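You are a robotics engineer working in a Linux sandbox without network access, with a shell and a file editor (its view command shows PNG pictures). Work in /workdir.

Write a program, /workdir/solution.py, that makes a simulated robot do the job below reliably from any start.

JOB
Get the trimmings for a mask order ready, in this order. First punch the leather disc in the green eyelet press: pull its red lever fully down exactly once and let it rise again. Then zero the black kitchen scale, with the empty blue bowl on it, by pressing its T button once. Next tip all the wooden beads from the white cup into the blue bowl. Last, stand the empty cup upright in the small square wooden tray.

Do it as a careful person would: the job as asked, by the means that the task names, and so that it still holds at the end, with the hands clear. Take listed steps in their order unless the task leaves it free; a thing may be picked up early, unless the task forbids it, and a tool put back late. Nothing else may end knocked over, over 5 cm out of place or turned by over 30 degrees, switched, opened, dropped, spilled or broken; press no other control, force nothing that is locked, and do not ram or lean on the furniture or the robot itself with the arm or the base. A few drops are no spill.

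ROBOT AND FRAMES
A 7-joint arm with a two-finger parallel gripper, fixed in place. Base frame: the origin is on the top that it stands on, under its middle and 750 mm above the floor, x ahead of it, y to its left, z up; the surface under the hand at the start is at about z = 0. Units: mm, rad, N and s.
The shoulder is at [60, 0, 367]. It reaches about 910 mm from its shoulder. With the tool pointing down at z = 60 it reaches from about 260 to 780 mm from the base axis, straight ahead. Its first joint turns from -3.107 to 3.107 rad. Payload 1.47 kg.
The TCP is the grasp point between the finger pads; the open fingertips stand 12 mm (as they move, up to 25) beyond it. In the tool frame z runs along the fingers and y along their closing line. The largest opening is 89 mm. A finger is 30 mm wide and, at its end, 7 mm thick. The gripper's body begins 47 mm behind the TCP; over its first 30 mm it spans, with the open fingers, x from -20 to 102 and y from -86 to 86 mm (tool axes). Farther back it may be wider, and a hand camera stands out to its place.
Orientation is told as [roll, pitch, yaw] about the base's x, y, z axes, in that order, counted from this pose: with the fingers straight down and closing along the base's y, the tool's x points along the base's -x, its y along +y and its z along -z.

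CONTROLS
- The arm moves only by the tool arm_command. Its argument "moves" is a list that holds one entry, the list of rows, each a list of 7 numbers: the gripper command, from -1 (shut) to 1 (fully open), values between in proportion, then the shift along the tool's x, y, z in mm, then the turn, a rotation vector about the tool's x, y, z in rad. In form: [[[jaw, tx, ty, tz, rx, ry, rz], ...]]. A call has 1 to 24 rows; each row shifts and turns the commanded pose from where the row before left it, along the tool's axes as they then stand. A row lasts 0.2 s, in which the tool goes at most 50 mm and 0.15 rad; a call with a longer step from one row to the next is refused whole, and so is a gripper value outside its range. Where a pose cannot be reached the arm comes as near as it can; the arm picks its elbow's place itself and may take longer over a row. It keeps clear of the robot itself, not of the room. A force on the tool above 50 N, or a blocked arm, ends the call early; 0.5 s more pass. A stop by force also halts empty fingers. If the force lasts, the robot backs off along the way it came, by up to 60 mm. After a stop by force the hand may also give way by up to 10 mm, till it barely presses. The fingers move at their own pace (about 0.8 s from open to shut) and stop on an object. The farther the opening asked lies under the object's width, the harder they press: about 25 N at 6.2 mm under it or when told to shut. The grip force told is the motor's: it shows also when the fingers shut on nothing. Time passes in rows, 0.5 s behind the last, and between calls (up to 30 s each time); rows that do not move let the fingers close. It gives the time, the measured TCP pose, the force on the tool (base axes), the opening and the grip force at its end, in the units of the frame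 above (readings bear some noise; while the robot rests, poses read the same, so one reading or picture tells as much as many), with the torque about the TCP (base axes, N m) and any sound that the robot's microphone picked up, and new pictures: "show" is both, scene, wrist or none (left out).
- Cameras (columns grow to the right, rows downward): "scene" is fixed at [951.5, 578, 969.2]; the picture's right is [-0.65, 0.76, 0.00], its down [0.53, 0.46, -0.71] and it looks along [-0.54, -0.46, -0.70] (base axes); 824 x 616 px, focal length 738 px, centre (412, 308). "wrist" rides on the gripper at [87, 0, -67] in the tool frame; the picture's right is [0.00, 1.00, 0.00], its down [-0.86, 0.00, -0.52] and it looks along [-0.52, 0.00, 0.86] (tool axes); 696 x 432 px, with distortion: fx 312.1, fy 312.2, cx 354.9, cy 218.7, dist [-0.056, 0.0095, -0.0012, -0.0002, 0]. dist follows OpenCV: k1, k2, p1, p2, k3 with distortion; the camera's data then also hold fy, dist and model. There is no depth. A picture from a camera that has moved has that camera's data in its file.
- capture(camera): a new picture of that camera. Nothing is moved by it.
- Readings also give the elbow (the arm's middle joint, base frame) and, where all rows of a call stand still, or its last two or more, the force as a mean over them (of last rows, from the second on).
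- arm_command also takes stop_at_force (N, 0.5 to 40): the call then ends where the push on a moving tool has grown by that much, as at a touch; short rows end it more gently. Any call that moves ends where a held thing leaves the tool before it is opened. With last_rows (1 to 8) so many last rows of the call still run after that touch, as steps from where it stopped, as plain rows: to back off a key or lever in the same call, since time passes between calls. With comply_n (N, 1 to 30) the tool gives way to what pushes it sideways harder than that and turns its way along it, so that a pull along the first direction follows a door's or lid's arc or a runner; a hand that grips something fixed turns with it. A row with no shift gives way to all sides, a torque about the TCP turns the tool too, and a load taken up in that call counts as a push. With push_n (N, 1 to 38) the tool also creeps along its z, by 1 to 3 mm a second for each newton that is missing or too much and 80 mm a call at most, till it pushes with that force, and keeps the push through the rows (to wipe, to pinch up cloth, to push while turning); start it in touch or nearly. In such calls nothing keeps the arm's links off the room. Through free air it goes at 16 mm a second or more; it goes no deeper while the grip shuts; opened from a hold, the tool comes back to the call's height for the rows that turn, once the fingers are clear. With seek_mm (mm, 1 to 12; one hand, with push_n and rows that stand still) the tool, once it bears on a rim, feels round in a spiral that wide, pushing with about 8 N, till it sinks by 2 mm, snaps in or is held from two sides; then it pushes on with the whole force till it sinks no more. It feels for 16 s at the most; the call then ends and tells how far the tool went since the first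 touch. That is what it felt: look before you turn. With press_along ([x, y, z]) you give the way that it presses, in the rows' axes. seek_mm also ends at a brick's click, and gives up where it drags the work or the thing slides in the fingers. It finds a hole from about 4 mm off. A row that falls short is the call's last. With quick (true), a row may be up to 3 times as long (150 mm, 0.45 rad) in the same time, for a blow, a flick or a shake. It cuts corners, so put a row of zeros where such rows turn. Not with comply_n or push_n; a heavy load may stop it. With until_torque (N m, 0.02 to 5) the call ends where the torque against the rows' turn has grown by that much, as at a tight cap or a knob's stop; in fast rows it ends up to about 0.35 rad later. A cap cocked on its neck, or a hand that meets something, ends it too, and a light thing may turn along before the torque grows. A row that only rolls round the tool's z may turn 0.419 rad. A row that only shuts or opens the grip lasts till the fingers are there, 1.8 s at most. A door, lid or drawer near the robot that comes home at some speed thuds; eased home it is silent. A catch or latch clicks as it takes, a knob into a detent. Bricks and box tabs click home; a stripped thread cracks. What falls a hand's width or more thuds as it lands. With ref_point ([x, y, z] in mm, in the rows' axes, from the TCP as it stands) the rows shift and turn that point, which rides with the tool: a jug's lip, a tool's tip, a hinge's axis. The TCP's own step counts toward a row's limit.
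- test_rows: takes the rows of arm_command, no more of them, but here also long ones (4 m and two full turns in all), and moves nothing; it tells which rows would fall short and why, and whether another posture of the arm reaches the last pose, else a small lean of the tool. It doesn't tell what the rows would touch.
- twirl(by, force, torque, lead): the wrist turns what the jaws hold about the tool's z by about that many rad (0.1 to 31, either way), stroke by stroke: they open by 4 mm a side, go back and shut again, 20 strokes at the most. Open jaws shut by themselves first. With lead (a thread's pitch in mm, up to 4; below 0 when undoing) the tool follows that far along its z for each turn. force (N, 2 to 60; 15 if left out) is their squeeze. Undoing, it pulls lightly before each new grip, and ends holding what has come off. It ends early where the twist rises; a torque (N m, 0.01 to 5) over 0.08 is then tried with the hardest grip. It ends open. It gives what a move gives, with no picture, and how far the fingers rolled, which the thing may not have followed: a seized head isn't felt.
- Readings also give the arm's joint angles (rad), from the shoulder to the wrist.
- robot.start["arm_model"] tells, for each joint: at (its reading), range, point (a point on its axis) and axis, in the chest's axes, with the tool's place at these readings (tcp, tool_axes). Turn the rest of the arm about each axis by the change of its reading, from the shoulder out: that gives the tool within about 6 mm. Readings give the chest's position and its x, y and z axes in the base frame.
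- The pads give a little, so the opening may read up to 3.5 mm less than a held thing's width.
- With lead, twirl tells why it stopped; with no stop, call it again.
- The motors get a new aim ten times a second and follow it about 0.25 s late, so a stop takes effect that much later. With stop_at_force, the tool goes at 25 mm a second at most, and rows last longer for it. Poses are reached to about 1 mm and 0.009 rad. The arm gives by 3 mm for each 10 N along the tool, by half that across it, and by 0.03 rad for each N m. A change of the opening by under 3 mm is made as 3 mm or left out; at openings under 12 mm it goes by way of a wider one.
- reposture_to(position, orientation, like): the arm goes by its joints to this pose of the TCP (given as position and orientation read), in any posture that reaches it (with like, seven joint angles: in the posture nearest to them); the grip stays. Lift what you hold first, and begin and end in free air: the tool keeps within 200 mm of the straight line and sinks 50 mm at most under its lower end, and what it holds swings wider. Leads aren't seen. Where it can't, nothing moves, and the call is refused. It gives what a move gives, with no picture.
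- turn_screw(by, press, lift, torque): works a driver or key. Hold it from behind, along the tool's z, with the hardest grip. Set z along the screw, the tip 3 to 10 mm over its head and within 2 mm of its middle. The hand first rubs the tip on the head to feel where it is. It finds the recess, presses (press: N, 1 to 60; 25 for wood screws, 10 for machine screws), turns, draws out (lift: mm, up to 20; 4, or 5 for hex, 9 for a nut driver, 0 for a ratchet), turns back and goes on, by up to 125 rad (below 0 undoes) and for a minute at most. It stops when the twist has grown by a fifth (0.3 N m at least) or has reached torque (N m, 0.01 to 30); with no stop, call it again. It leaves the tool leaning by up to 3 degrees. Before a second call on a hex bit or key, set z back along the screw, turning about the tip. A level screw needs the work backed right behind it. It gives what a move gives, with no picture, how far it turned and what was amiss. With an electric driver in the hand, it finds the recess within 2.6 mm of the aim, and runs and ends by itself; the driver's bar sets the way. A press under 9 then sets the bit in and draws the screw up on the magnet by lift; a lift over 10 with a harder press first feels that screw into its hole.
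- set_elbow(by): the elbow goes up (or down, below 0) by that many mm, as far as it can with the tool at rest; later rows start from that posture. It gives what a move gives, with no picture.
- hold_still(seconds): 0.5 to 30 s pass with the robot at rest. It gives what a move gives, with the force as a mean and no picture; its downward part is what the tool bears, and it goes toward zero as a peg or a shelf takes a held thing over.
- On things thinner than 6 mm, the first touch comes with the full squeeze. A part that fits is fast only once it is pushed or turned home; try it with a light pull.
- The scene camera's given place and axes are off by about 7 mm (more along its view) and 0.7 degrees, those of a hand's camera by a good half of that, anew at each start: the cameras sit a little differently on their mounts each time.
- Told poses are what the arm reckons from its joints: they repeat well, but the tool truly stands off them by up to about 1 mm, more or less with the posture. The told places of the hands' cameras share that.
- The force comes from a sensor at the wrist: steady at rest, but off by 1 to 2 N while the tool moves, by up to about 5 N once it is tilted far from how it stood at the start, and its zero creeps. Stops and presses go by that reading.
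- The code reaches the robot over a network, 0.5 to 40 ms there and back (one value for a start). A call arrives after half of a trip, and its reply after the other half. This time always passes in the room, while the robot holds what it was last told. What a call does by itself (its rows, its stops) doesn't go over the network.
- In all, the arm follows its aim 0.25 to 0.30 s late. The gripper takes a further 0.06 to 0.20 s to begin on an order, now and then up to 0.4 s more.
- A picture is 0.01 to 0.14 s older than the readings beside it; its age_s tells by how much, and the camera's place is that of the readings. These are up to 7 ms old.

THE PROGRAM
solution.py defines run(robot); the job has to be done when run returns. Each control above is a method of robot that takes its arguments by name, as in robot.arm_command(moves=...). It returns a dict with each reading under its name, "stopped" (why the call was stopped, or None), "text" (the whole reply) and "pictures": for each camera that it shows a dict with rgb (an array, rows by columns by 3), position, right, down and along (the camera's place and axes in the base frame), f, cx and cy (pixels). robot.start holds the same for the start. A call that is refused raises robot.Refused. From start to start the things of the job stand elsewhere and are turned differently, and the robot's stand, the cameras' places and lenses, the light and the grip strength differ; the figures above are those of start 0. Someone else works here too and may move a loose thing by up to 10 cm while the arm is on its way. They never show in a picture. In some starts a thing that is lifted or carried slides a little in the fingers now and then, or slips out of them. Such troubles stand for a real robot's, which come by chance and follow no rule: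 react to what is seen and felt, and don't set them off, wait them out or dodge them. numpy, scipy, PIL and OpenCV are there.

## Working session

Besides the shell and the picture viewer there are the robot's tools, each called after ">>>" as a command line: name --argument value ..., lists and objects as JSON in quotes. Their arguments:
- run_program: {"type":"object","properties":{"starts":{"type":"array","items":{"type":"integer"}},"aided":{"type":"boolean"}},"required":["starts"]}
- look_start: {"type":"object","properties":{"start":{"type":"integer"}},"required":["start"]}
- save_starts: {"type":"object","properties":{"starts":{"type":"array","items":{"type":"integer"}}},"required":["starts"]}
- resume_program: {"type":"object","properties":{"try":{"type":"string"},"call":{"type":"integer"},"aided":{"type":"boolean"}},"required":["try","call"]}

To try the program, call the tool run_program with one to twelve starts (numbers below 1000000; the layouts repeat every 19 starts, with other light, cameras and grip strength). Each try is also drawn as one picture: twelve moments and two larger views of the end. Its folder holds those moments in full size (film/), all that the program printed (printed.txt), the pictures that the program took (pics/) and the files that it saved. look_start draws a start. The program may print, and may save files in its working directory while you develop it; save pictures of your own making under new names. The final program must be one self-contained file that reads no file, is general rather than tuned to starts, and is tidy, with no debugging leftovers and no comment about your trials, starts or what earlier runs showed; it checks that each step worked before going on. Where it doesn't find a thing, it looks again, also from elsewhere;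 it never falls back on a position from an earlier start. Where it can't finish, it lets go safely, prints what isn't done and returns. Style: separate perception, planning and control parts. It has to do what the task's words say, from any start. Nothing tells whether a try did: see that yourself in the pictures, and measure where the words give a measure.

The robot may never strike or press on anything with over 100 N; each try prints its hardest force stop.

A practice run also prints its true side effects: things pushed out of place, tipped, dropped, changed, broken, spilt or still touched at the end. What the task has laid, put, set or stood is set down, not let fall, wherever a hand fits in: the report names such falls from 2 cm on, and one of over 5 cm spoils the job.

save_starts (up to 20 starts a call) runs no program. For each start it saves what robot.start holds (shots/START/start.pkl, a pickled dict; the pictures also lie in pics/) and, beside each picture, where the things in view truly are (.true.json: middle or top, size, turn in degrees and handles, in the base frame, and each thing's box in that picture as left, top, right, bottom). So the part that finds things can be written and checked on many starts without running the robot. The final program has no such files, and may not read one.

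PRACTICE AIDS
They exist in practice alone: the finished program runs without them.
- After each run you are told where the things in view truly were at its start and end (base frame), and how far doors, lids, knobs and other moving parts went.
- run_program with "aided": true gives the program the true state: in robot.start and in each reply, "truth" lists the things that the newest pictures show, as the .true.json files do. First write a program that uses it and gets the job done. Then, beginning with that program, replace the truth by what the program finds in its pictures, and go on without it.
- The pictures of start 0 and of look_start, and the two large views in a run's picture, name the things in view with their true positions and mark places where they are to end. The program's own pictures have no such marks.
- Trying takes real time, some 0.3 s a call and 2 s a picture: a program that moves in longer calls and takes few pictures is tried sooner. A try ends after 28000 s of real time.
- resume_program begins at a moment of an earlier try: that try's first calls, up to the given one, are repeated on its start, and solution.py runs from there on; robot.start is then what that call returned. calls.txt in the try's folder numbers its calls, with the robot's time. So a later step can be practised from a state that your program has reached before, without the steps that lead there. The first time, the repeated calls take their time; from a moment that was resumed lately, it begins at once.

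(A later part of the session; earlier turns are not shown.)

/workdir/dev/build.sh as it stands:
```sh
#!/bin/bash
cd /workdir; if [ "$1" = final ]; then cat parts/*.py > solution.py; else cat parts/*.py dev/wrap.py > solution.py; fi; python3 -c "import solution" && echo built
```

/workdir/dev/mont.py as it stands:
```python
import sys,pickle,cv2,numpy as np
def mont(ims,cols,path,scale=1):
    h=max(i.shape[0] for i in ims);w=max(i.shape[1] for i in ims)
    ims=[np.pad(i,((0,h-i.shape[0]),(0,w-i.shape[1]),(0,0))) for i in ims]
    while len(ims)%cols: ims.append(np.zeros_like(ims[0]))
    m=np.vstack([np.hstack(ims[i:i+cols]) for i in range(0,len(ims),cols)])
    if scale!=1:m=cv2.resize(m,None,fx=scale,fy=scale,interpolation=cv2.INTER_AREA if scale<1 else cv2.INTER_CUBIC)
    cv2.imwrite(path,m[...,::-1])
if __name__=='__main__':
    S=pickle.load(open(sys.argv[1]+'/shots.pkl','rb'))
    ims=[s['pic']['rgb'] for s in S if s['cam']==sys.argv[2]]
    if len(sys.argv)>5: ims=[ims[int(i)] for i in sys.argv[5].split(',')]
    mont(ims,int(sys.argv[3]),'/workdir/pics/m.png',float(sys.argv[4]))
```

```bash
cd /workdir && sed -n 1,420p parts/4_control.py
```

```text
# ======================================================================================
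# Control
# ======================================================================================

MOST_ROWS = 24
# Paces: the longest shift and turn of a row.
BRISK, GENTLE, CAREFUL, SLOW = (40, 0.12), (20, 0.08), (10, 3 * DEG), (4, 1.5 * DEG)


class Arm:
    """Moves the tool through poses, works the fingers and takes pictures."""

    def __init__(self, robot):
        self.robot, self.reading = robot, robot.start
        self.aim, self.opening = self.pose, FULL_OPENING
        self.mount = np.zeros(6)

    @property
    def pose(self):
        axes = Rotation.from_euler("xyz", self.reading["orientation"]).as_matrix() @ TOOL_AT_ZERO
        return np.array(self.reading["position"], float), axes

    @property
    def joints(self):
        return np.array(self.reading["joint angles"], float)

    @property
    def width(self):
        return self.reading["width"]

    @property
    def lift(self):
        """The upward force on the tool."""
        return self.reading["ft_force"][2]

    def row(self, shift=(0, 0, 0), turn=(0, 0, 0)):
        return [float(value) for value in (2 * self.opening / FULL_OPENING - 1, *shift, *turn)]

    def move(self, poses, pace, **options):
        """Go straight from pose to pose; gives why that ended early, or None."""
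        positions, axes = subdivide([self.aim] + poses, *pace)
        rows = [self.row(axes[k].T @ (positions[k + 1] - positions[k]), turn_between(axes[k], axes[k + 1]))
                for k in range(len(axes) - 1)]
        for first in range(0, len(rows), MOST_ROWS):
            last = min(first + MOST_ROWS, len(rows))
            self.reading = self.robot.arm_command(moves=[rows[first:last]], **options)
            self.aim = positions[last], axes[last]
            position, tool = self.pose
            off, askew = np.linalg.norm([position - self.aim[0], turn_between(tool, self.aim[1])], axis=1)
            if self.reading["stopped"] or off > 10 or askew > 0.07:
                self.aim = self.pose
                return self.reading["stopped"] or "the arm fell short"
        return None

    def go(self, poses, pace=BRISK):
        stopped = self.move(poses, pace)
        if stopped:
            raise Setback(stopped)

    def touch(self, poses, step, force):
        """Creep through the poses till the tool bears on something; tells whether it did."""
        return self.move(poses, (step, 0.02), stop_at_force=force) is not None

    def grip(self, opening):
        self.opening = opening
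        self.reading = self.robot.arm_command(moves=[[self.row()]])

    def wait(self, seconds):
        self.reading = self.robot.hold_still(seconds=seconds)

    def raise_elbow(self):
        try:
            self.reading = self.robot.set_elbow(by=300)
        except self.robot.Refused:
            return
        self.aim = self.pose

    def reposture(self, pose, posture):
        """Go by the joints; tells whether the arm found a way."""
        orientation = Rotation.from_matrix(pose[1] @ TOOL_AT_ZERO).as_euler("xyz")
        try:
            self.reading = self.robot.reposture_to(position=pose[0].tolist(), orientation=orientation.tolist(),
                                                   like=posture.tolist())
        except self.robot.Refused:
            return False
        self.aim = self.pose
        if self.reading["stopped"]:
            raise Setback(self.reading["stopped"])
        return True

    def view(self, reply):
        view = View(reply["pictures"]["wrist"], self.pose, self.width)
        view.correct(self.mount)
        return view

    def look(self):
        return self.view(self.robot.capture(camera="wrist"))


# ======================================================================================
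# The job
# ======================================================================================

# The azimuth and radius of each look: the first round, and another from elsewhere.
SURVEYS = [[(0.65, 560), (0.05, 600), (-0.55, 560), (-0.5, 330), (0.2, 330), (0.9, 330)],
           [(1.1, 480), (0.35, 620), (-0.25, 470), (-0.95, 480)]]
THINGS = PRESS, BOWL, DISPLAY, CUP, TRAY
TRIES = 5


def best(plans, what):
    if not plans:
        raise Setback(f"no clear way {what}")
    return plans[0]


class Job:
    """The steps of the job, and what is known about the table and the cup."""

    def __init__(self, robot):
        self.arm, self.model = Arm(robot), ArmModel(robot.start)
        self.places, self.clutter, self.overview = {}, np.zeros((0, 3)), []
        self.hold, self.regrips = None, 0

    @property
    def cup(self):
        """The kind under which the cup's place is known."""
        return LYING_CUP if LYING_CUP in self.places else CUP

    # ---- Getting about ----

    def obstacles(self, *but):
        things = [thing_points(kind, place) for kind, place in self.places.items()
                  if kind not in but and not (kind is self.cup and self.hold)]
        return np.vstack([robot_points(), self.clutter] + things)

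    def planner(self, *but):
        return Planner(self.model, self.obstacles(*but), hand_balls(self.arm.width, self.hold))

    def from_here(self, routes, *but):
        """Plans from where the arm stands, with its elbow raised first if there are none without."""
        arm, planner = self.arm, self.planner(*but)
        plans = planner.from_here(arm.joints, arm.pose, routes)
        if not plans and planner.elbow_may_rise(arm.joints, arm.pose):
            arm.raise_elbow()
            plans = planner.from_here(arm.joints, arm.pose, routes)
        return plans

    def rise(self):
        if self.arm.pose[0][2] < GATE_HEIGHT - 20:
            routes = rise_routes(self.arm.pose)
            self.arm.go((self.from_here(routes) or routes)[0].poses)

    def swing_to(self, posture):
        position, axes, _, _ = self.model.chain(posture[None])
        return self.arm.reposture((position[0], axes[0]), posture)

    def take_posture(self, posture):
        """Rise, and swing into a posture station by station; a step that the arm refuses is split up."""
        self.rise()
        for station in self.planner().stations(self.arm.joints, posture):
            if not (self.swing_to(station) or all(map(self.swing_to, np.linspace(self.arm.joints, station, 5)[1:]))):
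                raise Setback("the arm found no way to another posture")

    def enter(self, plan):
        """Take the plan's posture high up, and come down to its first pose."""
        self.take_posture(plan.posture)
        self.arm.go(plan.poses[:1])

    # ---- Looking ----

    def look(self):
        """A view with the held cup left out; also measures how that sits in the hand."""
        view = self.arm.look()
        if self.hold is None:
            return view
        if not self.has_cup():
            raise Setback("the cup slipped out")
        self.hold = measure_hold(view, self.hold) or self.hold
        return view.without(held_points(CUP_BODY, self.hold, view.tool), 10)

    def look_around(self, looks):
        views = []
        for azimuth, radius in looks:
            self.take_posture(self.planner().easiest(survey_pose(azimuth, radius)))
            views.append(self.look())
        return views

    def past_bowl(self, view):
        return view.without(placed(BOWL_BODY, self.places[BOWL]), 4)

    def note(self, kind, place):
        if kind in (CUP, LYING_CUP):
            self.places.pop(self.cup, None)
        self.places[kind] = facing_away(place, self.places[BOWL]) if kind is DISPLAY else place

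    def find(self, views, kinds):
        """Search the views for things; gives those that they don't show."""
        missing = []
        for kind in kinds:
            if kind is CUP:
                kind, place = find_cup(views)
            elif kind is not DISPLAY:
                place = search(views, kind)
            elif BOWL not in missing:
                place = search([self.past_bowl(view) for view in views], kind, around(self.places[BOWL], 170), 1.5)
            else:
                place = None
            if place is None:
                missing.append(kind)
            else:
                self.note(kind, place)
        return missing

    def seek(self, *kinds):
        """Look for things from high up, and from elsewhere if need be."""
        for looks in SURVEYS:
            kinds = self.find(self.look_around(looks), kinds)
            if not kinds:
                return
        raise Setback("found no " + " and no ".join(kind.name for kind in kinds))

    def recheck(self, views, kind):
        """Bring a thing's place up to date; gives how far that changed, or infinity if it isn't seen."""
        before = self.places[kind]
        place = relocate(views, kind, before)
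        if place is None:
            return math.inf
        self.note(kind, place)
        return apart(place, before)

    def take_stock(self, views, kinds):
        """Find things, and map whatever else stands on the table."""
        missing = self.find(views, kinds)
        if missing:
            self.seek(*missing)
        known = [body for kind, place in self.places.items() for body in thing_bodies(kind, place)]
        self.clutter = clutter_points(views, known)

    def survey(self):
        self.overview = [self.arm.view(self.arm.robot.start)] + self.look_around(SURVEYS[0])
        self.arm.mount = fit_mount(self.overview, self.arm.mount, (16, 5))
        self.take_stock(self.overview, THINGS)

    # ---- The press ----

    def approach_lever(self):
        """Come before the lever's end, and make sure that it is there."""
        for _ in range(TRIES):
            press = self.places[PRESS]
            obstacles = np.vstack([self.obstacles(PRESS), press_points(press, with_lever=False)])
            planner = Planner(self.model, obstacles, hand_balls(FORK_WIDE))
            self.enter(best(planner.from_gate(lever_routes(press)), "to the lever"))
            view = self.look()
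            if lever_is_up([view], press):
                self.recheck(self.overview + [view], PRESS)
                return self.places[PRESS]
            self.overview = []
            self.seek(PRESS)
        raise Setback("the lever was not seen from close by")

    def bottom_lever(self, press):
        """Push on, degree by degree, till the lever bears on its stop."""
        free = self.arm.lift
        for angle in LEVER_DOWN + np.arange(-1, 10) * DEG:
            self.arm.go([fork_pose(press, angle)], GENTLE)
            if self.arm.lift > free + 10 and fork_angle(press, self.arm.pose[0]) > LEVER_DOWN:
                return
            if self.arm.lift > free + 25:
                break
        raise Setback("the lever's stop was not felt where it is due")

    def pull_lever(self):
        arm, press = self.arm, self.approach_lever()
        arm.opening = FORK_WIDE
        arm.go([fork_pose(press, LEVER_UP, 60), fork_pose(press, LEVER_UP)], GENTLE)
        try:
            arm.grip(FORK_NARROW)
            arm.go(fork_arc(press, LEVER_UP, LEVER_DOWN - 3 * DEG), GENTLE)
            self.bottom_lever(press)
        finally:
            arm.go(fork_arc(press, fork_angle(press, arm.aim[0]), LEVER_UP), GENTLE)
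            arm.grip(FORK_WIDE)
            arm.go([fork_pose(press, LEVER_UP, 100)], GENTLE)
            arm.grip(FULL_OPENING)
        if not lever_is_up([self.look()], press) and not lever_is_up(self.look_around(SURVEYS[0]), press):
            raise Setback("the lever is not seen to be up again")

    # ---- The scale ----

    def shift_bowl(self):
        """Take the bowl by its wall and set it back from the button, if it stays where it is seen."""
        arm, display = self.arm, self.places[DISPLAY]
        arm.grip(PINCH_OPENING)
        plan = best(self.planner(BOWL).from_gate(shift_routes(self.places[BOWL], display)), "to the bowl")
        self.enter(plan)
        if self.recheck([self.look()], BOWL) > 12:
            return
        look, over, pinch, there, clear = shift_poses(self.places[BOWL], display, *plan.choice)
        arm.go([over], GENTLE)
        if arm.touch([pinch], 4, 5):
            arm.go([over], GENTLE)
            return
        arm.grip(0)
        arm.go([shifted(pinch, UP * 3), shifted(there, UP * 3), there], SLOW)
        arm.grip(PINCH_OPENING)
        arm.go([clear, look], GENTLE)
        self.recheck([self.look()], BOWL)

    def sight_button(self, azimuth):
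        """Come closer look by look; gives the button's place, or None if something has changed."""
        for height in (190, 90):
            self.arm.go([display_look(self.places[DISPLAY], azimuth, height)])
            view = self.look()
            if 12 < self.recheck([view], BOWL) < math.inf:
                return None
            view = self.past_bowl(view)
            button = find_button(view, self.places[DISPLAY])
            moved = self.recheck([view], DISPLAY) if button is None else 0
            if moved == math.inf:
                self.arm.grip(FULL_OPENING)
                self.seek(BOWL, DISPLAY)
            if moved > 12:
                return None
        return placed(BUTTON, self.places[DISPLAY]) if button is None else button

    def button_is_clear(self, button, azimuth):
        """Come over the button, looking to the last at whether the bowl stays put and leaves room."""
        for pose in hover_poses(button, azimuth):
            self.arm.go([pose], GENTLE)
            if 12 < self.recheck([self.look()], BOWL) < math.inf:
                return False
        return apart(self.places[BOWL], button) > BUTTON_ROOM - 4

    def approach_button(self):
        """Come close to the button, with the bowl out of the way; gives the button and the hand's azimuth."""
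        for _ in range(TRIES):
            if apart(self.places[BOWL], placed(BUTTON, self.places[DISPLAY])) < BUTTON_ROOM:
                self.shift_bowl()
                continue
            self.arm.grip(0)
            plan = best(plan_button(self.planner(), self.places[DISPLAY], self.places[BOWL]), "to the T button")
            self.enter(plan)
            button = self.sight_button(plan.choice)
            if button is not None and self.button_is_clear(button, plan.choice):
                return button, plan.choice
        raise Setback("the T button was not seen from close by")

    def press_button(self, button, azimuth):
        """Tells whether the fingertip was stopped at the button's height."""
        arm = self.arm
        arm.go([fingertip_pose(button + UP * 7, azimuth)], GENTLE)
        for _ in range(2):
            touched = arm.touch([fingertip_pose(button - UP * 12, azimuth)], 0.9, 6)
            height = (arm.pose[0] + arm.pose[1] @ SHUT_FINGERTIP - button)[2]
            if not touched or height < 2:
                break
        arm.go([fingertip_pose(button + UP * 60, azimuth), display_look(self.places[DISPLAY], azimuth, 90)], GENTLE)
        return touched and height < 2

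    def read_display(self):
        view = self.look()
        self.recheck([view], BOWL)
        view = self.past_bowl(view)
        sighting = examine([view], DISPLAY, self.places[DISPLAY])
        return reads_zero(view, sighting.place) if sighting.support > 0.6 else None

    def shows_zero(self, azimuth):
        """Whether the settled display reads zero; None if it can be read neither from here nor aslant."""
        self.arm.wait(3)
        zero = self.read_display()
        peeks = self.from_here(peek_routes(self.places[DISPLAY], azimuth)) if zero is None else []
        if peeks:
            self.arm.go(peeks[0].poses)
            zero = self.read_display()
        return zero

    def zero_scale(self):
        for _ in range(2):
            button, azimuth = self.approach_button()
            if not lies_within(self.places[BOWL], self.places[DISPLAY], SCALE_PAN):
                raise Setback("the bowl is not on the scale")
            felt = self.press_button(button, azimuth)
            zero = self.shows_zero(azimuth)
            if zero or (zero is None and felt):
                return
        raise Setback("the scale does not read zero")

    # ---- The cup ----

    def has_cup(self):
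        if self.arm.width < 2 * CUP_FOOT_RADIUS - 6:
            self.hold = None
        return self.hold is not None

    def close_on_cup(self, grip):
        """From over the cup, go down round it look by look, and grip it if it stays where it is."""
        arm = self.arm
        for height, allowed in ((HOVER, 8), (45, 5)):
            moved = self.recheck([self.look()], self.cup)
            if moved > allowed:
                return moved
            pose, hold = grip_pose(self.cup, self.places[self.cup], grip)
            arm.go([shifted(pose, UP * height), shifted(pose, UP * 45)], GENTLE)
        if not arm.touch([pose], 5, 8):
            seen = measure_hold(arm.look(), hold)
            if seen is not None and np.linalg.norm(seen.rim - hold.rim) < 8:
                arm.grip(0)
                self.hold = seen
        if not self.has_cup():
            arm.grip(GRIP_OPENING)
            arm.go([shifted(pose, UP * HOVER)], GENTLE)
            return self.recheck([self.look()], self.cup)
        return 0

    def take_cup(self, onward):
        """Grip the cup so that one of the routes from onward(hold, pose) can follow."""
        for _ in range(TRIES):
```

```bash
cd /workdir && sed -n '421,$p' parts/4_control.py
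```

```text
            plan = plan_grip(self.model, self.obstacles(self.cup), self.cup, self.places[self.cup], onward)
            self.rise()
            self.arm.grip(GRIP_OPENING)
            self.enter(plan)
            moved = self.close_on_cup(plan.choice)
            if self.has_cup():
                return
            if moved == math.inf:
                self.seek(CUP)
        raise Setback("the cup could not be taken")

    def carry_to(self, spot, short):
        """Bring the upright cup to over a spot, or so far short of it; gives the hand's azimuth."""
        plans = self.from_here(stand_routes(self.hold, spot, self.arm.pose, short), TRAY)
        if plans:
            self.arm.go(plans[0].poses[:-2], GENTLE)
        elif not beads_in_cup(self.look().whole(), self.hold):
            plans = self.planner(TRAY).from_gate(stand_routes(self.hold, spot, None, short))
            self.enter(best(plans, "to stand the cup"))
        return best(plans, "to stand the cup").choice

    def set_down(self, spot, azimuth):
        """Lower the cup and let go, if it comes to stand at the height that is due; tells whether it did."""
        arm = self.arm
        for height in (HOVER, 36):
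            arm.go([cup_pose(footing(self.hold), spot + UP * height, azimuth)], GENTLE)
            self.look()
        arm.touch([cup_pose(footing(self.hold), landing(self.hold, spot) + UP * 8, azimuth)], 3, 4)
        for _ in range(3):
            touched = arm.touch([cup_pose(footing(self.hold), spot - UP * 12, azimuth)], 1.2, 3)
            self.look()
            rim = cup_place(footing(self.hold), arm.pose)[0]
            if touched and rim[2] < landing(self.hold, spot)[2] + 4.5:
                arm.grip(GRIP_OPENING)
                self.hold = None
                self.note(CUP, at_height(rim, 0))
                break
        arm.go([shifted(arm.pose, UP * HOVER)], GENTLE)
        return self.hold is None

    def let_go(self):
        """Stand a held cup back where it was taken, and draw the hand up."""
        if self.has_cup():
            spot = at_height(self.places[self.cup], CUP_HEIGHT)
            if not self.set_down(spot, self.carry_to(spot, 0)):
                raise Setback("the cup could not be put back")
        self.arm.grip(FULL_OPENING)
        self.rise()

    def with_cup(self, step):
        """Do a step with the cup; after a setback, free the hand, look afresh and begin it again."""
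        for _ in range(TRIES - 1):
            try:
                return step()
            except Setback as setback:
                print(f"Trying again: {setback}.")
                self.let_go()
                self.take_stock(self.look_around(SURVEYS[0] + SURVEYS[1]), (BOWL, CUP, TRAY))
        return step()

    # ---- The beads ----

    def tip(self, azimuths, last, pace):
        first = cup_tip(self.hold, self.arm.aim)
        self.arm.go(pour_arc(self.hold, self.places[BOWL], azimuths, first, last), pace)
        return self.look()

    def check_grip(self):
        """Have the cup taken afresh, twice at most, if it has slid far in the fingers."""
        self.look()
        if abs(slide(self.hold)) > 12 and self.regrips < 2:
            self.regrips += 1
            raise Setback("the cup slid in the fingers")

    def aim_at_bowl(self, azimuths):
        """Tip the cup as far as no bead leaves, unless the bowl has gone; gives how far that was off."""
        bowl = self.places[BOWL]
        self.arm.go([pour_pose(self.hold, bowl, azimuths, 0)], GENTLE)
        for tip, pace in ((45 * DEG, GENTLE), (62 * DEG, CAREFUL)):
            moved = self.recheck([self.tip(azimuths, tip, pace)], BOWL)
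            if moved > 15:
                self.arm.go(pour_arc(self.hold, bowl, azimuths, tip, 0), GENTLE)
                break
        return moved

    def approach_bowl(self):
        """Bring the cup over the bowl, tipped but not yet pouring; gives the pour's azimuths."""
        for _ in range(TRIES):
            plan = best(self.from_here(pour_routes(self.hold, self.arm.pose, self.places[BOWL])), "to pour")
            for poses in (plan.poses[:1], plan.poses[1:3]):
                self.arm.go(poses, GENTLE)
                self.check_grip()
            moved = self.aim_at_bowl(plan.choice)
            if moved <= 15:
                return plan.choice
            if moved == math.inf:
                break
        raise Setback("the bowl is not where it was")

    def empty_cup(self, azimuths):
        """Tip the cup over, and again further while beads are seen in it; tells whether it is empty."""
        self.tip(azimuths, 100 * DEG, SLOW)
        for last in (FULL_TIP, UTMOST_TIP, UTMOST_TIP):
            self.tip(azimuths, last, SLOW)
            self.arm.wait(1)
            if not beads_in_cup(self.tip(azimuths, 45 * DEG, GENTLE).whole(), self.hold):
                return True
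            self.tip(azimuths, 80 * DEG, GENTLE)
        return False

    def pour(self):
        if self.cup is LYING_CUP:
            print("The cup has fallen over: beads may be spilt.")
        self.take_cup(lambda hold, pose: pour_routes(hold, pose, self.places[BOWL]))
        azimuths, hold = self.approach_bowl(), self.hold
        try:
            return self.empty_cup(azimuths)
        finally:
            self.arm.go(pour_arc(hold, self.places[BOWL], azimuths, cup_tip(hold, self.arm.aim), 0), GENTLE)

    def tip_beads(self):
        if not self.with_cup(self.pour):
            print("Not sure that all beads are out: something still shows in the cup.")

    # ---- The tray ----

    def cup_in_tray(self):
        return not self.has_cup() and self.cup is CUP and lies_within(self.places[CUP], self.places[TRAY], TRAY_MIDDLE)

    def sight_tray(self):
        """Look for the tray beyond the cup, tipping that aside if need be; gives how far it was off."""
        upright, moved = self.arm.aim, self.recheck([self.look()], TRAY)
        for nod in (20 * DEG, 40 * DEG):
            routes = [Route(None, [cup_pose(self.hold, *cup_place(self.hold, upright), nod), upright])]
            if moved == math.inf and self.from_here(routes):
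                self.arm.go(routes[0].poses[:1], GENTLE)
                moved = self.recheck([self.look()], TRAY)
                self.arm.go([upright], GENTLE)
        return moved

    def review_tray(self):
        """Draw back from the cup, and see where it and the tray are now."""
        self.arm.go([shifted(self.arm.pose, UP * 70)], GENTLE)
        view = self.look()
        if self.recheck([view], CUP) == math.inf:
            self.seek(CUP, TRAY)
        elif self.recheck([view.without(placed(CUP_BODY, self.places[CUP]) + UP * TRAY_FLOOR, 4)], TRAY) == math.inf:
            self.seek(TRAY)

    def stand(self):
        """Stand the cup where the tray was last seen, and look with a free hand at whether it is in it."""
        for _ in range(TRIES):
            if self.cup_in_tray():
                return
            if not self.has_cup():
                self.take_cup(lambda hold, pose: rise_routes(pose))
            azimuth = self.carry_to(tray_spot(self.places[TRAY]), 170)
            if 12 < self.sight_tray() < math.inf:
                continue
            if self.set_down(tray_spot(self.places[TRAY]), azimuth):
                self.review_tray()
        raise Setback("the cup does not stand in the tray")

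    def stand_cup(self):
        self.with_cup(self.stand)


def run(robot):
    job = Job(robot)
    steps = [("find the things", job.survey), ("punch the leather disc", job.pull_lever),
             ("zero the scale", job.zero_scale), ("tip the beads into the bowl", job.tip_beads),
             ("stand the cup in the tray", job.stand_cup)]
    try:
        while steps:
            steps[0][1]()
            steps.pop(0)
    except (Setback, robot.Refused) as setback:
        print(f"Stopped: {setback}. Not done: {'; '.join(name for name, _ in steps)}.")
    try:
        job.let_go()
    except (Setback, robot.Refused) as setback:
        print(f"The hand is not drawn clear: {setback}.")
```

```bash
cd /workdir && cp -r parts parts_v46 && python3 - <<'E'
import re
p='parts/1_see.py'
s=open(p).read().rstrip('\n')+'\n'
open(p,'w').write(s)
E
dev/build.sh final && python3 - <<'E'
import re,ast
s=open('/workdir/solution.py').read()
print('triple blank:',[s[:m.start()].count('\n') for m in re.finditer(r'\n\n\n\n',s)])
print('long:',[i+1 for i,l in enumerate(s.split('\n')) if len(l)>120])
t=ast.parse(s)
names=set()
for n in ast.walk(t):
    if isinstance(n,(ast.FunctionDef,ast.ClassDef)): names.add(n.name)
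for n in t.body:
    if isinstance(n,ast.Assign):
        for x in ast.walk(n):
            if isinstance(x,ast.Name) and isinstance(x.ctx,ast.Store): names.add(x.id)
    if isinstance(n,(ast.Import,ast.ImportFrom)):
        for a in n.names: names.add(a.asname or a.name)
print('unused:',[n for n in names if len(re.findall(r'\b'+n+r'\b',s))<2])
print(re.findall(r'open\(|pickle|truth|start \d|trial[s ]',s))
E
tail -22 solution.py; md5sum solution.py
```

```text
built
triple blank: []
long: []
unused: ['run']
['trial ']
                self.review_tray()
        raise Setback("the cup does not stand in the tray")

    def stand_cup(self):
        self.with_cup(self.stand)


def run(robot):
    job = Job(robot)
    steps = [("find the things", job.survey), ("punch the leather disc", job.pull_lever),
             ("zero the scale", job.zero_scale), ("tip the beads into the bowl", job.tip_beads),
             ("stand the cup in the tray", job.stand_cup)]
    try:
        while steps:
            steps[0][1]()
            steps.pop(0)
    except (Setback, robot.Refused) as setback:
        print(f"Stopped: {setback}. Not done: {'; '.join(name for name, _ in steps)}.")
    try:
        job.let_go()
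    except (Setback, robot.Refused) as setback:
        print(f"The hand is not drawn clear: {setback}.")
37609313510b06b03e87ad269412b243  solution.py
```

>>> run_program --starts '[1000,1001,1002,1003,1004,1005,1006,1007,1008,1009,1010,1011]' --aided false

```text
start 1000: the program ran to its end; ended at 191 s after 118 calls; force stops 0; side effects: none; picture: runs/047_start1000/film.png
truly, at the start (base frame, mm): press lever middle [500.0, 254.0, 224.0], turned to -0.0 degrees (shut 0.0, open 65.0); kitchen scale tare button middle [585.0, -206.0, 19.0], slid to -0.0 (shut 0.0, open 2.0); bead cup middle [456.0, 146.0, 30.0], turned -26.0 degrees; sorting bowl middle [530.0, -102.0, 41.0], turned 0.0 degrees; wooden tray top [344.0, -400.0, 4.0], turned 153.0 degrees
truly, at the end (base frame, mm): press lever middle [500.0, 254.0, 224.0], turned to -0.0 degrees (shut 0.0, open 65.0); kitchen scale tare button middle [585.0, -206.0, 19.0], slid to -0.0 (shut 0.0, open 2.0); bead cup middle [346.0, -397.0, 34.0], turned 54.0 degrees; sorting bowl middle [530.0, -102.0, 41.0], turned 0.0 degrees; wooden tray top [344.0, -400.0, 4.0], turned 153.0 degrees
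truly, parts that move: press lever turns from 0 (shut) to 65 (open) degrees: -0 at the start, -0 to 65 on the way, -0 at the end; kitchen scale tare button slides from 0 (shut) to 2 (open) mm: -0 at the start, -0 to 1.5 on the way, -0 at the end; press ram slides from 0 (shut) to 24 (open) mm: -0 at the start, -0 to 23.5 on the way, -0 at the end; roll of sticky tape turns from 0 (shut) to 360 (open) degrees: 0 at the start, 0 to 0 on the way, 0 at the end; zero key slides from 0 (shut) to 2 (open) mm: -0 at the start, -0 to -0 on the way, -0 at the end; count key slides from 0 (shut) to 2 (open) mm: -0 at the start, -0 to -0 on the way, -0 at the end

start 1001: the program ran to its end; ended at 193 s after 115 calls; force stops 0; side effects: none; picture: runs/047_start1001/film.png
truly, at the start (base frame, mm): press lever middle [500.0, 254.0, 224.0], turned to -0.0 degrees (shut 0.0, open 65.0); kitchen scale tare button middle [585.0, -206.0, 19.0], slid to -0.0 (shut 0.0, open 2.0); bead cup middle [419.0, 196.0, 30.0], turned -52.0 degrees; sorting bowl middle [530.0, -102.0, 41.0], turned 0.0 degrees; wooden tray top [620.0, -317.0, 4.0], turned -43.0 degrees
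truly, at the end (base frame, mm): press lever middle [500.0, 254.0, 224.0], turned to -0.0 degrees (shut 0.0, open 65.0); kitchen scale tare button middle [585.0, -206.0, 19.0], slid to -0.0 (shut 0.0, open 2.0); bead cup middle [618.0, -318.0, 34.0], turned -111.0 degrees; sorting bowl middle [530.0, -102.0, 41.0], turned 0.0 degrees; wooden tray top [620.0, -317.0, 4.0], turned -43.0 degrees
truly, parts that move: press lever turns from 0 (shut) to 65 (open) degrees: -0 at the start, -0 to 65 on the way, -0 at the end; kitchen scale tare button slides from 0 (shut) to 2 (open) mm: -0 at the start, -0 to 1.5 on the way, -0 at the end; press ram slides from 0 (shut) to 24 (open) mm: -0 at the start, -0 to 23.5 on the way, -0 at the end; roll of sticky tape turns from 0 (shut) to 360 (open) degrees: 0 at the start, 0 to 0 on the way, 0 at the end; zero key slides from 0 (shut) to 2 (open) mm: -0 at the start, -0 to -0 on the way, -0 at the end; count key slides from 0 (shut) to 2 (open) mm: -0 at the start, -0 to -0 on the way, -0 at the end

start 1002: the program ran to its end; ended at 189 s after 111 calls; force stops 0; side effects: none; picture: runs/047_start1002/film.png
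truly, at the start (base frame, mm): press lever middle [500.0, 254.0, 224.0], turned to -0.0 degrees (shut 0.0, open 65.0); kitchen scale tare button middle [585.0, -206.0, 19.0], slid to -0.0 (shut 0.0, open 2.0); bead cup middle [569.0, 131.0, 30.0], turned -52.0 degrees; sorting bowl middle [530.0, -102.0, 41.0], turned 0.0 degrees; wooden tray top [596.0, -439.0, 4.0], turned -178.0 degrees
truly, at the end (base frame, mm): press lever middle [500.0, 254.0, 224.0], turned to -0.0 degrees (shut 0.0, open 65.0); kitchen scale tare button middle [585.0, -206.0, 19.0], slid to -0.0 (shut 0.0, open 2.0); bead cup middle [591.0, -440.0, 34.0], turned -166.0 degrees; sorting bowl middle [530.0, -102.0, 41.0], turned 0.0 degrees; wooden tray top [596.0, -439.0, 4.0], turned -178.0 degrees
truly, parts that move: press lever turns from 0 (shut) to 65 (open) degrees: -0 at the start, -0 to 65 on the way, -0 at the end; kitchen scale tare button slides from 0 (shut) to 2 (open) mm: -0 at the start, -0 to 1.6 on the way, -0 at the end; press ram slides from 0 (shut) to 24 (open) mm: -0 at the start, -0 to 23.5 on the way, -0 at the end; roll of sticky tape turns from 0 (shut) to 360 (open) degrees: 0 at the start, 0 to 0 on the way, 0 at the end; zero key slides from 0 (shut) to 2 (open) mm: -0 at the start, -0 to -0 on the way, -0 at the end; count key slides from 0 (shut) to 2 (open) mm: -0 at the start, -0 to -0 on the way, -0 at the end

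start 1003: the program ran to its end; ended at 201 s after 111 calls; force stops 0; side effects: none; picture: runs/047_start1003/film.png
truly, at the start (base frame, mm): press lever middle [386.0, 392.0, 224.0], turned to -0.0 degrees (shut 0.0, open 65.0); kitchen scale tare button middle [771.0, 126.0, 19.0], slid to -0.0 (shut 0.0, open 2.0); bead cup middle [506.0, 343.0, 30.0], turned 7.0 degrees; sorting bowl middle [659.0, 161.0, 41.0], turned 45.0 degrees; wooden tray top [679.0, -223.0, 4.0], turned 112.0 degrees
truly, at the end (base frame, mm): press lever middle [386.0, 392.0, 224.0], turned to -0.0 degrees (shut 0.0, open 65.0); kitchen scale tare button middle [771.0, 126.0, 19.0], slid to -0.0 (shut 0.0, open 2.0); bead cup middle [680.0, -224.0, 34.0], turned -43.0 degrees; sorting bowl middle [659.0, 161.0, 41.0], turned 45.0 degrees; wooden tray top [679.0, -223.0, 4.0], turned 112.0 degrees
truly, parts that move: press lever turns from 0 (shut) to 65 (open) degrees: -0 at the start, -0 to 65 on the way, -0 at the end; kitchen scale tare button slides from 0 (shut) to 2 (open) mm: -0 at the start, -0 to 1.6 on the way, -0 at the end; press ram slides from 0 (shut) to 24 (open) mm: -0 at the start, -0 to 23.5 on the way, -0 at the end; roll of sticky tape turns from 0 (shut) to 360 (open) degrees: 0 at the start, 0 to 0 on the way, 0 at the end; zero key slides from 0 (shut) to 2 (open) mm: -0 at the start, -0 to -0 on the way, -0 at the end; count key slides from 0 (shut) to 2 (open) mm: -0 at the start, -0 to -0 on the way, -0 at the end

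start 1004: the program ran to its end; ended at 199 s after 113 calls; force stops 0; side effects: none; picture: runs/047_start1004/film.png
truly, at the start (base frame, mm): press lever middle [386.0, 392.0, 224.0], turned to -0.0 degrees (shut 0.0, open 65.0); kitchen scale tare button middle [771.0, 126.0, 19.0], slid to -0.0 (shut 0.0, open 2.0); bead cup middle [482.0, 206.0, 30.0], turned 93.0 degrees; sorting bowl middle [659.0, 161.0, 41.0], turned 45.0 degrees; wooden tray top [743.0, -182.0, 4.0], turned -77.0 degrees
truly, at the end (base frame, mm): press lever middle [386.0, 392.0, 224.0], turned to -0.0 degrees (shut 0.0, open 65.0); kitchen scale tare button middle [771.0, 126.0, 19.0], slid to -0.0 (shut 0.0, open 2.0); bead cup middle [738.0, -190.0, 34.0], turned 68.0 degrees; sorting bowl middle [659.0, 161.0, 41.0], turned 45.0 degrees; wooden tray top [743.0, -182.0, 4.0], turned -77.0 degrees
truly, parts that move: press lever turns from 0 (shut) to 65 (open) degrees: -0 at the start, -0 to 65 on the way, -0 at the end; kitchen scale tare button slides from 0 (shut) to 2 (open) mm: -0 at the start, -0 to 1.5 on the way, -0 at the end; press ram slides from 0 (shut) to 24 (open) mm: -0 at the start, -0 to 23.5 on the way, -0 at the end; roll of sticky tape turns from 0 (shut) to 360 (open) degrees: 0 at the start, 0 to 0 on the way, 0 at the end; zero key slides from 0 (shut) to 2 (open) mm: -0 at the start, -0 to -0 on the way, -0 at the end; count key slides from 0 (shut) to 2 (open) mm: -0 at the start, -0 to -0 on the way, -0 at the end

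start 1005: the program ran to its end; ended at 186 s after 114 calls; force stops 0; side effects: none; picture: runs/047_start1005/film.png
truly, at the start (base frame, mm): press lever middle [500.0, 254.0, 224.0], turned to -0.0 degrees (shut 0.0, open 65.0); kitchen scale tare button middle [585.0, -206.0, 19.0], slid to -0.0 (shut 0.0, open 2.0); bead cup middle [421.0, 280.0, 30.0], turned 90.0 degrees; sorting bowl middle [530.0, -102.0, 41.0], turned 0.0 degrees; wooden tray top [385.0, -400.0, 4.0], turned 171.0 degrees
truly, at the end (base frame, mm): press lever middle [500.0, 254.0, 224.0], turned to -0.0 degrees (shut 0.0, open 65.0); kitchen scale tare button middle [585.0, -206.0, 19.0], slid to -0.0 (shut 0.0, open 2.0); bead cup middle [388.0, -399.0, 34.0], turned -21.0 degrees; sorting bowl middle [530.0, -102.0, 41.0], turned 0.0 degrees; wooden tray top [385.0, -400.0, 4.0], turned 171.0 degrees
truly, parts that move: press lever turns from 0 (shut) to 65 (open) degrees: -0 at the start, -0 to 65 on the way, -0 at the end; kitchen scale tare button slides from 0 (shut) to 2 (open) mm: -0 at the start, -0 to 1.6 on the way, -0 at the end; press ram slides from 0 (shut) to 24 (open) mm: -0 at the start, -0 to 23.5 on the way, -0 at the end; roll of sticky tape turns from 0 (shut) to 360 (open) degrees: 0 at the start, 0 to 0 on the way, 0 at the end; zero key slides from 0 (shut) to 2 (open) mm: -0 at the start, -0 to -0 on the way, -0 at the end; count key slides from 0 (shut) to 2 (open) mm: -0 at the start, -0 to -0 on the way, -0 at the end

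start 1006: the program ran to its end; ended at 194 s after 109 calls; force stops 0; side effects: none; picture: runs/047_start1006/film.png
truly, at the start (base frame, mm): press lever middle [386.0, 392.0, 224.0], turned to -0.0 degrees (shut 0.0, open 65.0); kitchen scale tare button middle [771.0, 126.0, 19.0], slid to -0.0 (shut 0.0, open 2.0); bead cup middle [276.0, 307.0, 30.0], turned 55.0 degrees; sorting bowl middle [659.0, 161.0, 41.0], turned 45.0 degrees; wooden tray top [630.0, -313.0, 4.0], turned -101.0 degrees; press ram middle [396.0, 382.0, 109.0], slid to -0.0 (shut 0.0, open 24.0)
truly, at the end (base frame, mm): press lever middle [386.0, 392.0, 224.0], turned to -0.0 degrees (shut 0.0, open 65.0); kitchen scale tare button middle [771.0, 126.0, 19.0], slid to -0.0 (shut 0.0, open 2.0); bead cup middle [631.0, -310.0, 34.0], turned -54.0 degrees; sorting bowl middle [659.0, 161.0, 41.0], turned 45.0 degrees; wooden tray top [630.0, -313.0, 4.0], turned -101.0 degrees
truly, parts that move: press lever turns from 0 (shut) to 65 (open) degrees: -0 at the start, -0 to 65 on the way, -0 at the end; kitchen scale tare button slides from 0 (shut) to 2 (open) mm: -0 at the start, -0 to 1.5 on the way, -0 at the end; press ram slides from 0 (shut) to 24 (open) mm: -0 at the start, -0 to 23.5 on the way, -0 at the end; roll of sticky tape turns from 0 (shut) to 360 (open) degrees: 0 at the start, 0 to 0 on the way, 0 at the end; zero key slides from 0 (shut) to 2 (open) mm: -0 at the start, -0 to -0 on the way, -0 at the end; count key slides from 0 (shut) to 2 (open) mm: -0 at the start, -0 to -0 on the way, -0 at the end

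start 1007: the program ran to its end; ended at 182 s after 107 calls; force stops 0; side effects: none; picture: runs/047_start1007/film.png
truly, at the start (base frame, mm): press lever middle [386.0, 321.0, 224.0], turned to -0.0 degrees (shut 0.0, open 65.0); kitchen scale tare button middle [771.0, 56.0, 19.0], slid to -0.0 (shut 0.0, open 2.0); bead cup middle [347.0, 195.0, 30.0], turned 11.0 degrees; sorting bowl middle [659.0, 90.0, 41.0], turned 45.0 degrees; wooden tray top [699.0, -192.0, 4.0], turned -32.0 degrees; press ram middle [396.0, 311.0, 109.0], slid to -0.0 (shut 0.0, open 24.0)
truly, at the end (base frame, mm): press lever middle [386.0, 321.0, 224.0], turned to -0.0 degrees (shut 0.0, open 65.0); kitchen scale tare button middle [771.0, 56.0, 19.0], slid to -0.0 (shut 0.0, open 2.0); bead cup middle [701.0, -188.0, 34.0], turned -46.0 degrees; sorting bowl middle [659.0, 90.0, 41.0], turned 45.0 degrees; wooden tray top [699.0, -192.0, 4.0], turned -32.0 degrees
truly, parts that move: press lever turns from 0 (shut) to 65 (open) degrees: -0 at the start, -0 to 65 on the way, -0 at the end; kitchen scale tare button slides from 0 (shut) to 2 (open) mm: -0 at the start, -0 to 1.5 on the way, -0 at the end; press ram slides from 0 (shut) to 24 (open) mm: -0 at the start, -0 to 23.5 on the way, -0 at the end; roll of sticky tape turns from 0 (shut) to 360 (open) degrees: 0 at the start, 0 to 0 on the way, 0 at the end; zero key slides from 0 (shut) to 2 (open) mm: -0 at the start, -0 to -0 on the way, -0 at the end; count key slides from 0 (shut) to 2 (open) mm: -0 at the start, -0 to -0 on the way, -0 at the end

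start 1008: the program ran to its end; ended at 180 s after 111 calls; force stops 0; side effects: none; picture: runs/047_start1008/film.png
truly, at the start (base frame, mm): press lever middle [500.0, 254.0, 224.0], turned to -0.0 degrees (shut 0.0, open 65.0); kitchen scale tare button middle [585.0, -206.0, 19.0], slid to -0.0 (shut 0.0, open 2.0); bead cup middle [376.0, 144.0, 30.0], turned 159.0 degrees; sorting bowl middle [530.0, -102.0, 41.0], turned 0.0 degrees; wooden tray top [618.0, -364.0, 4.0], turned -114.0 degrees
truly, at the end (base frame, mm): press lever middle [500.0, 254.0, 224.0], turned to -0.0 degrees (shut 0.0, open 65.0); kitchen scale tare button middle [585.0, -206.0, 19.0], slid to -0.0 (shut 0.0, open 2.0); bead cup middle [618.0, -363.0, 34.0], turned 66.0 degrees; sorting bowl middle [530.0, -102.0, 41.0], turned 0.0 degrees; wooden tray top [618.0, -364.0, 4.0], turned -114.0 degrees
truly, parts that move: press lever turns from 0 (shut) to 65 (open) degrees: -0 at the start, -0 to 65 on the way, -0 at the end; kitchen scale tare button slides from 0 (shut) to 2 (open) mm: -0 at the start, -0 to 1.6 on the way, -0 at the end; press ram slides from 0 (shut) to 24 (open) mm: -0 at the start, -0 to 23.5 on the way, -0 at the end; roll of sticky tape turns from 0 (shut) to 360 (open) degrees: 0 at the start, 0 to 0 on the way, 0 at the end; zero key slides from 0 (shut) to 2 (open) mm: -0 at the start, -0 to -0 on the way, -0 at the end; count key slides from 0 (shut) to 2 (open) mm: -0 at the start, -0 to -0 on the way, -0 at the end

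start 1009: the program ran to its end; ended at 190 s after 109 calls; force stops 0; side effects: none; picture: runs/047_start1009/film.png
truly, at the start (base frame, mm): press lever middle [386.0, 392.0, 224.0], turned to -0.0 degrees (shut 0.0, open 65.0); kitchen scale tare button middle [771.0, 127.0, 19.0], slid to -0.0 (shut 0.0, open 2.0); bead cup middle [350.0, 227.0, 30.0], turned -84.0 degrees; sorting bowl middle [659.0, 161.0, 41.0], turned 45.0 degrees; wooden tray top [827.0, -40.0, 4.0], turned 46.0 degrees
truly, at the end (base frame, mm): press lever middle [386.0, 392.0, 224.0], turned to -0.0 degrees (shut 0.0, open 65.0); kitchen scale tare button middle [771.0, 127.0, 19.0], slid to -0.0 (shut 0.0, open 2.0); bead cup middle [827.0, -39.0, 34.0], turned -177.0 degrees; sorting bowl middle [659.0, 161.0, 41.0], turned 45.0 degrees; wooden tray top [827.0, -40.0, 4.0], turned 46.0 degrees
truly, parts that move: press lever turns from 0 (shut) to 65 (open) degrees: -0 at the start, -0 to 65 on the way, -0 at the end; kitchen scale tare button slides from 0 (shut) to 2 (open) mm: -0 at the start, -0 to 1.6 on the way, -0 at the end; press ram slides from 0 (shut) to 24 (open) mm: -0 at the start, -0 to 23.5 on the way, -0 at the end; roll of sticky tape turns from 0 (shut) to 360 (open) degrees: 0 at the start, 0 to 0 on the way, 0 at the end; zero key slides from 0 (shut) to 2 (open) mm: -0 at the start, -0 to -0 on the way, -0 at the end; count key slides from 0 (shut) to 2 (open) mm: -0 at the start, -0 to -0 on the way, -0 at the end

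start 1010: the program ran to its end; ended at 192 s after 113 calls; force stops 0; side effects: none; picture: runs/047_start1010/film.png
truly, at the start (base frame, mm): press lever middle [500.0, 254.0, 224.0], turned to -0.0 degrees (shut 0.0, open 65.0); kitchen scale tare button middle [585.0, -206.0, 19.0], slid to -0.0 (shut 0.0, open 2.0); bead cup middle [551.0, 107.0, 30.0], turned -65.0 degrees; sorting bowl middle [530.0, -102.0, 41.0], turned 0.0 degrees; wooden tray top [610.0, -428.0, 4.0], turned 152.0 degrees; press ram middle [500.0, 240.0, 109.0], slid to -0.0 (shut 0.0, open 24.0)
truly, at the end (base frame, mm): press lever middle [500.0, 254.0, 224.0], turned to -0.0 degrees (shut 0.0, open 65.0); kitchen scale tare button middle [585.0, -206.0, 19.0], slid to -0.0 (shut 0.0, open 2.0); bead cup middle [610.0, -427.0, 34.0], turned -178.0 degrees; sorting bowl middle [530.0, -102.0, 41.0], turned 0.0 degrees; wooden tray top [610.0, -428.0, 4.0], turned 152.0 degrees
truly, parts that move: press lever turns from 0 (shut) to 65 (open) degrees: -0 at the start, -0 to 65 on the way, -0 at the end; kitchen scale tare button slides from 0 (shut) to 2 (open) mm: -0 at the start, -0 to 1.4 on the way, -0 at the end; press ram slides from 0 (shut) to 24 (open) mm: -0 at the start, -0 to 23.5 on the way, -0 at the end; roll of sticky tape turns from 0 (shut) to 360 (open) degrees: 0 at the start, 0 to 0 on the way, 0 at the end; zero key slides from 0 (shut) to 2 (open) mm: -0 at the start, -0 to -0 on the way, -0 at the end; count key slides from 0 (shut) to 2 (open) mm: -0 at the start, -0 to -0 on the way, -0 at the end

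start 1011: the program ran to its end; ended at 192 s after 109 calls; force stops 0; side effects: none; picture: runs/047_start1011/film.png
truly, at the start (base frame, mm): press lever middle [421.0, 357.0, 224.0], turned to -0.0 degrees (shut 0.0, open 65.0); kitchen scale tare button middle [807.0, 91.0, 19.0], slid to -0.0 (shut 0.0, open 2.0); bead cup middle [535.0, 210.0, 30.0], turned -175.0 degrees; sorting bowl middle [694.0, 126.0, 41.0], turned 45.0 degrees; wooden tray top [795.0, -316.0, 4.0], turned 62.0 degrees
truly, at the end (base frame, mm): press lever middle [421.0, 357.0, 224.0], turned to -0.0 degrees (shut 0.0, open 65.0); kitchen scale tare button middle [807.0, 91.0, 19.0], slid to -0.0 (shut 0.0, open 2.0); bead cup middle [794.0, -312.0, 34.0], turned 87.0 degrees; sorting bowl middle [694.0, 126.0, 41.0], turned 45.0 degrees; wooden tray top [795.0, -316.0, 4.0], turned 62.0 degrees
truly, parts that move: press lever turns from 0 (shut) to 65 (open) degrees: -0 at the start, -0 to 65 on the way, -0 at the end; kitchen scale tare button slides from 0 (shut) to 2 (open) mm: -0 at the start, -0 to 1.5 on the way, -0 at the end; press ram slides from 0 (shut) to 24 (open) mm: -0 at the start, -0 to 23.5 on the way, -0 at the end; roll of sticky tape turns from 0 (shut) to 360 (open) degrees: 0 at the start, 0 to 0 on the way, 0 at the end; zero key slides from 0 (shut) to 2 (open) mm: -0 at the start, -0 to -0 on the way, -0 at the end; count key slides from 0 (shut) to 2 (open) mm: -0 at the start, -0 to -0 on the way, -0 at the end
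```

```bash
cd /workdir && cat dev/ends.py; for d in runs/047_*; do echo "$d: $(cat $d/printed.txt | head -5)"; done; ls runs/047_start1000 runs/047_start1000/pics runs/047_start1000/film; python3 dev/ends.py 047
```

```text
import sys,glob;sys.path.insert(0,'/workdir/dev')
from mont import mont
from PIL import Image;import numpy as np,cv2
ims=[]
for d in sorted(glob.glob(f'/workdir/runs/{sys.argv[1]}_start*'),key=lambda d:int(d.split('start')[1])):
    im=np.array(Image.open(d+'/film.png').convert('RGB'))[680:1000,130:590].copy();cv2.putText(im,d.split('start')[1],(5,25),0,.8,(0,255,0),2);ims.append(im)
mont(ims,4,'/workdir/pics/m.png',.85)
runs/047_start1000: 
runs/047_start1001: 
runs/047_start1002: 
runs/047_start1003: 
runs/047_start1004: 
runs/047_start1005: 
runs/047_start1006: 
runs/047_start1007: 
runs/047_start1008: 
runs/047_start1009: 
runs/047_start1010: 
runs/047_start1011: 
runs/047_start1000:
calls.txt
film
film.png
pics
printed.txt
solution.py

runs/047_start1000/film:
00_0s.png
01_10s.png
02_45s.png
03_56s.png
04_67s.png
05_84s.png
06_96s.png
07_116s.png
08_130s.png
09_148s.png
10_177s.png
11_191s.png

runs/047_start1000/pics:
000_scene.json
000_scene.png
000_wrist.json
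000_wrist.png
006_wrist.json
006_wrist.png
008_wrist.json
008_wrist.png
011_wrist.json
011_wrist.png
017_wrist.json
017_wrist.png
023_wrist.json
023_wrist.png
026_wrist.json
026_wrist.png
031_wrist.json
031_wrist.png
052_wrist.json
052_wrist.png
064_wrist.json
064_wrist.png
066_wrist.json
066_wrist.png
069_wrist.json
069_wrist.png
071_wrist.json
071_wrist.png
078_wrist.json
078_wrist.png
086_wrist.json
086_wrist.png
088_wrist.json
088_wrist.png
091_wrist.json
091_wrist.png
095_wrist.json
095_wrist.png
097_wrist.json
097_wrist.png
101_wrist.json
101_wrist.png
103_wrist.json
103_wrist.png
107_wrist.json
107_wrist.png
109_wrist.json
109_wrist.png
114_wrist.json
114_wrist.png
118_wrist.json
118_wrist.png
128_wrist.json
128_wrist.png
131_wrist.json
131_wrist.png
133_wrist.json
133_wrist.png
136_wrist.json
136_wrist.png
141_wrist.json
141_wrist.png
```

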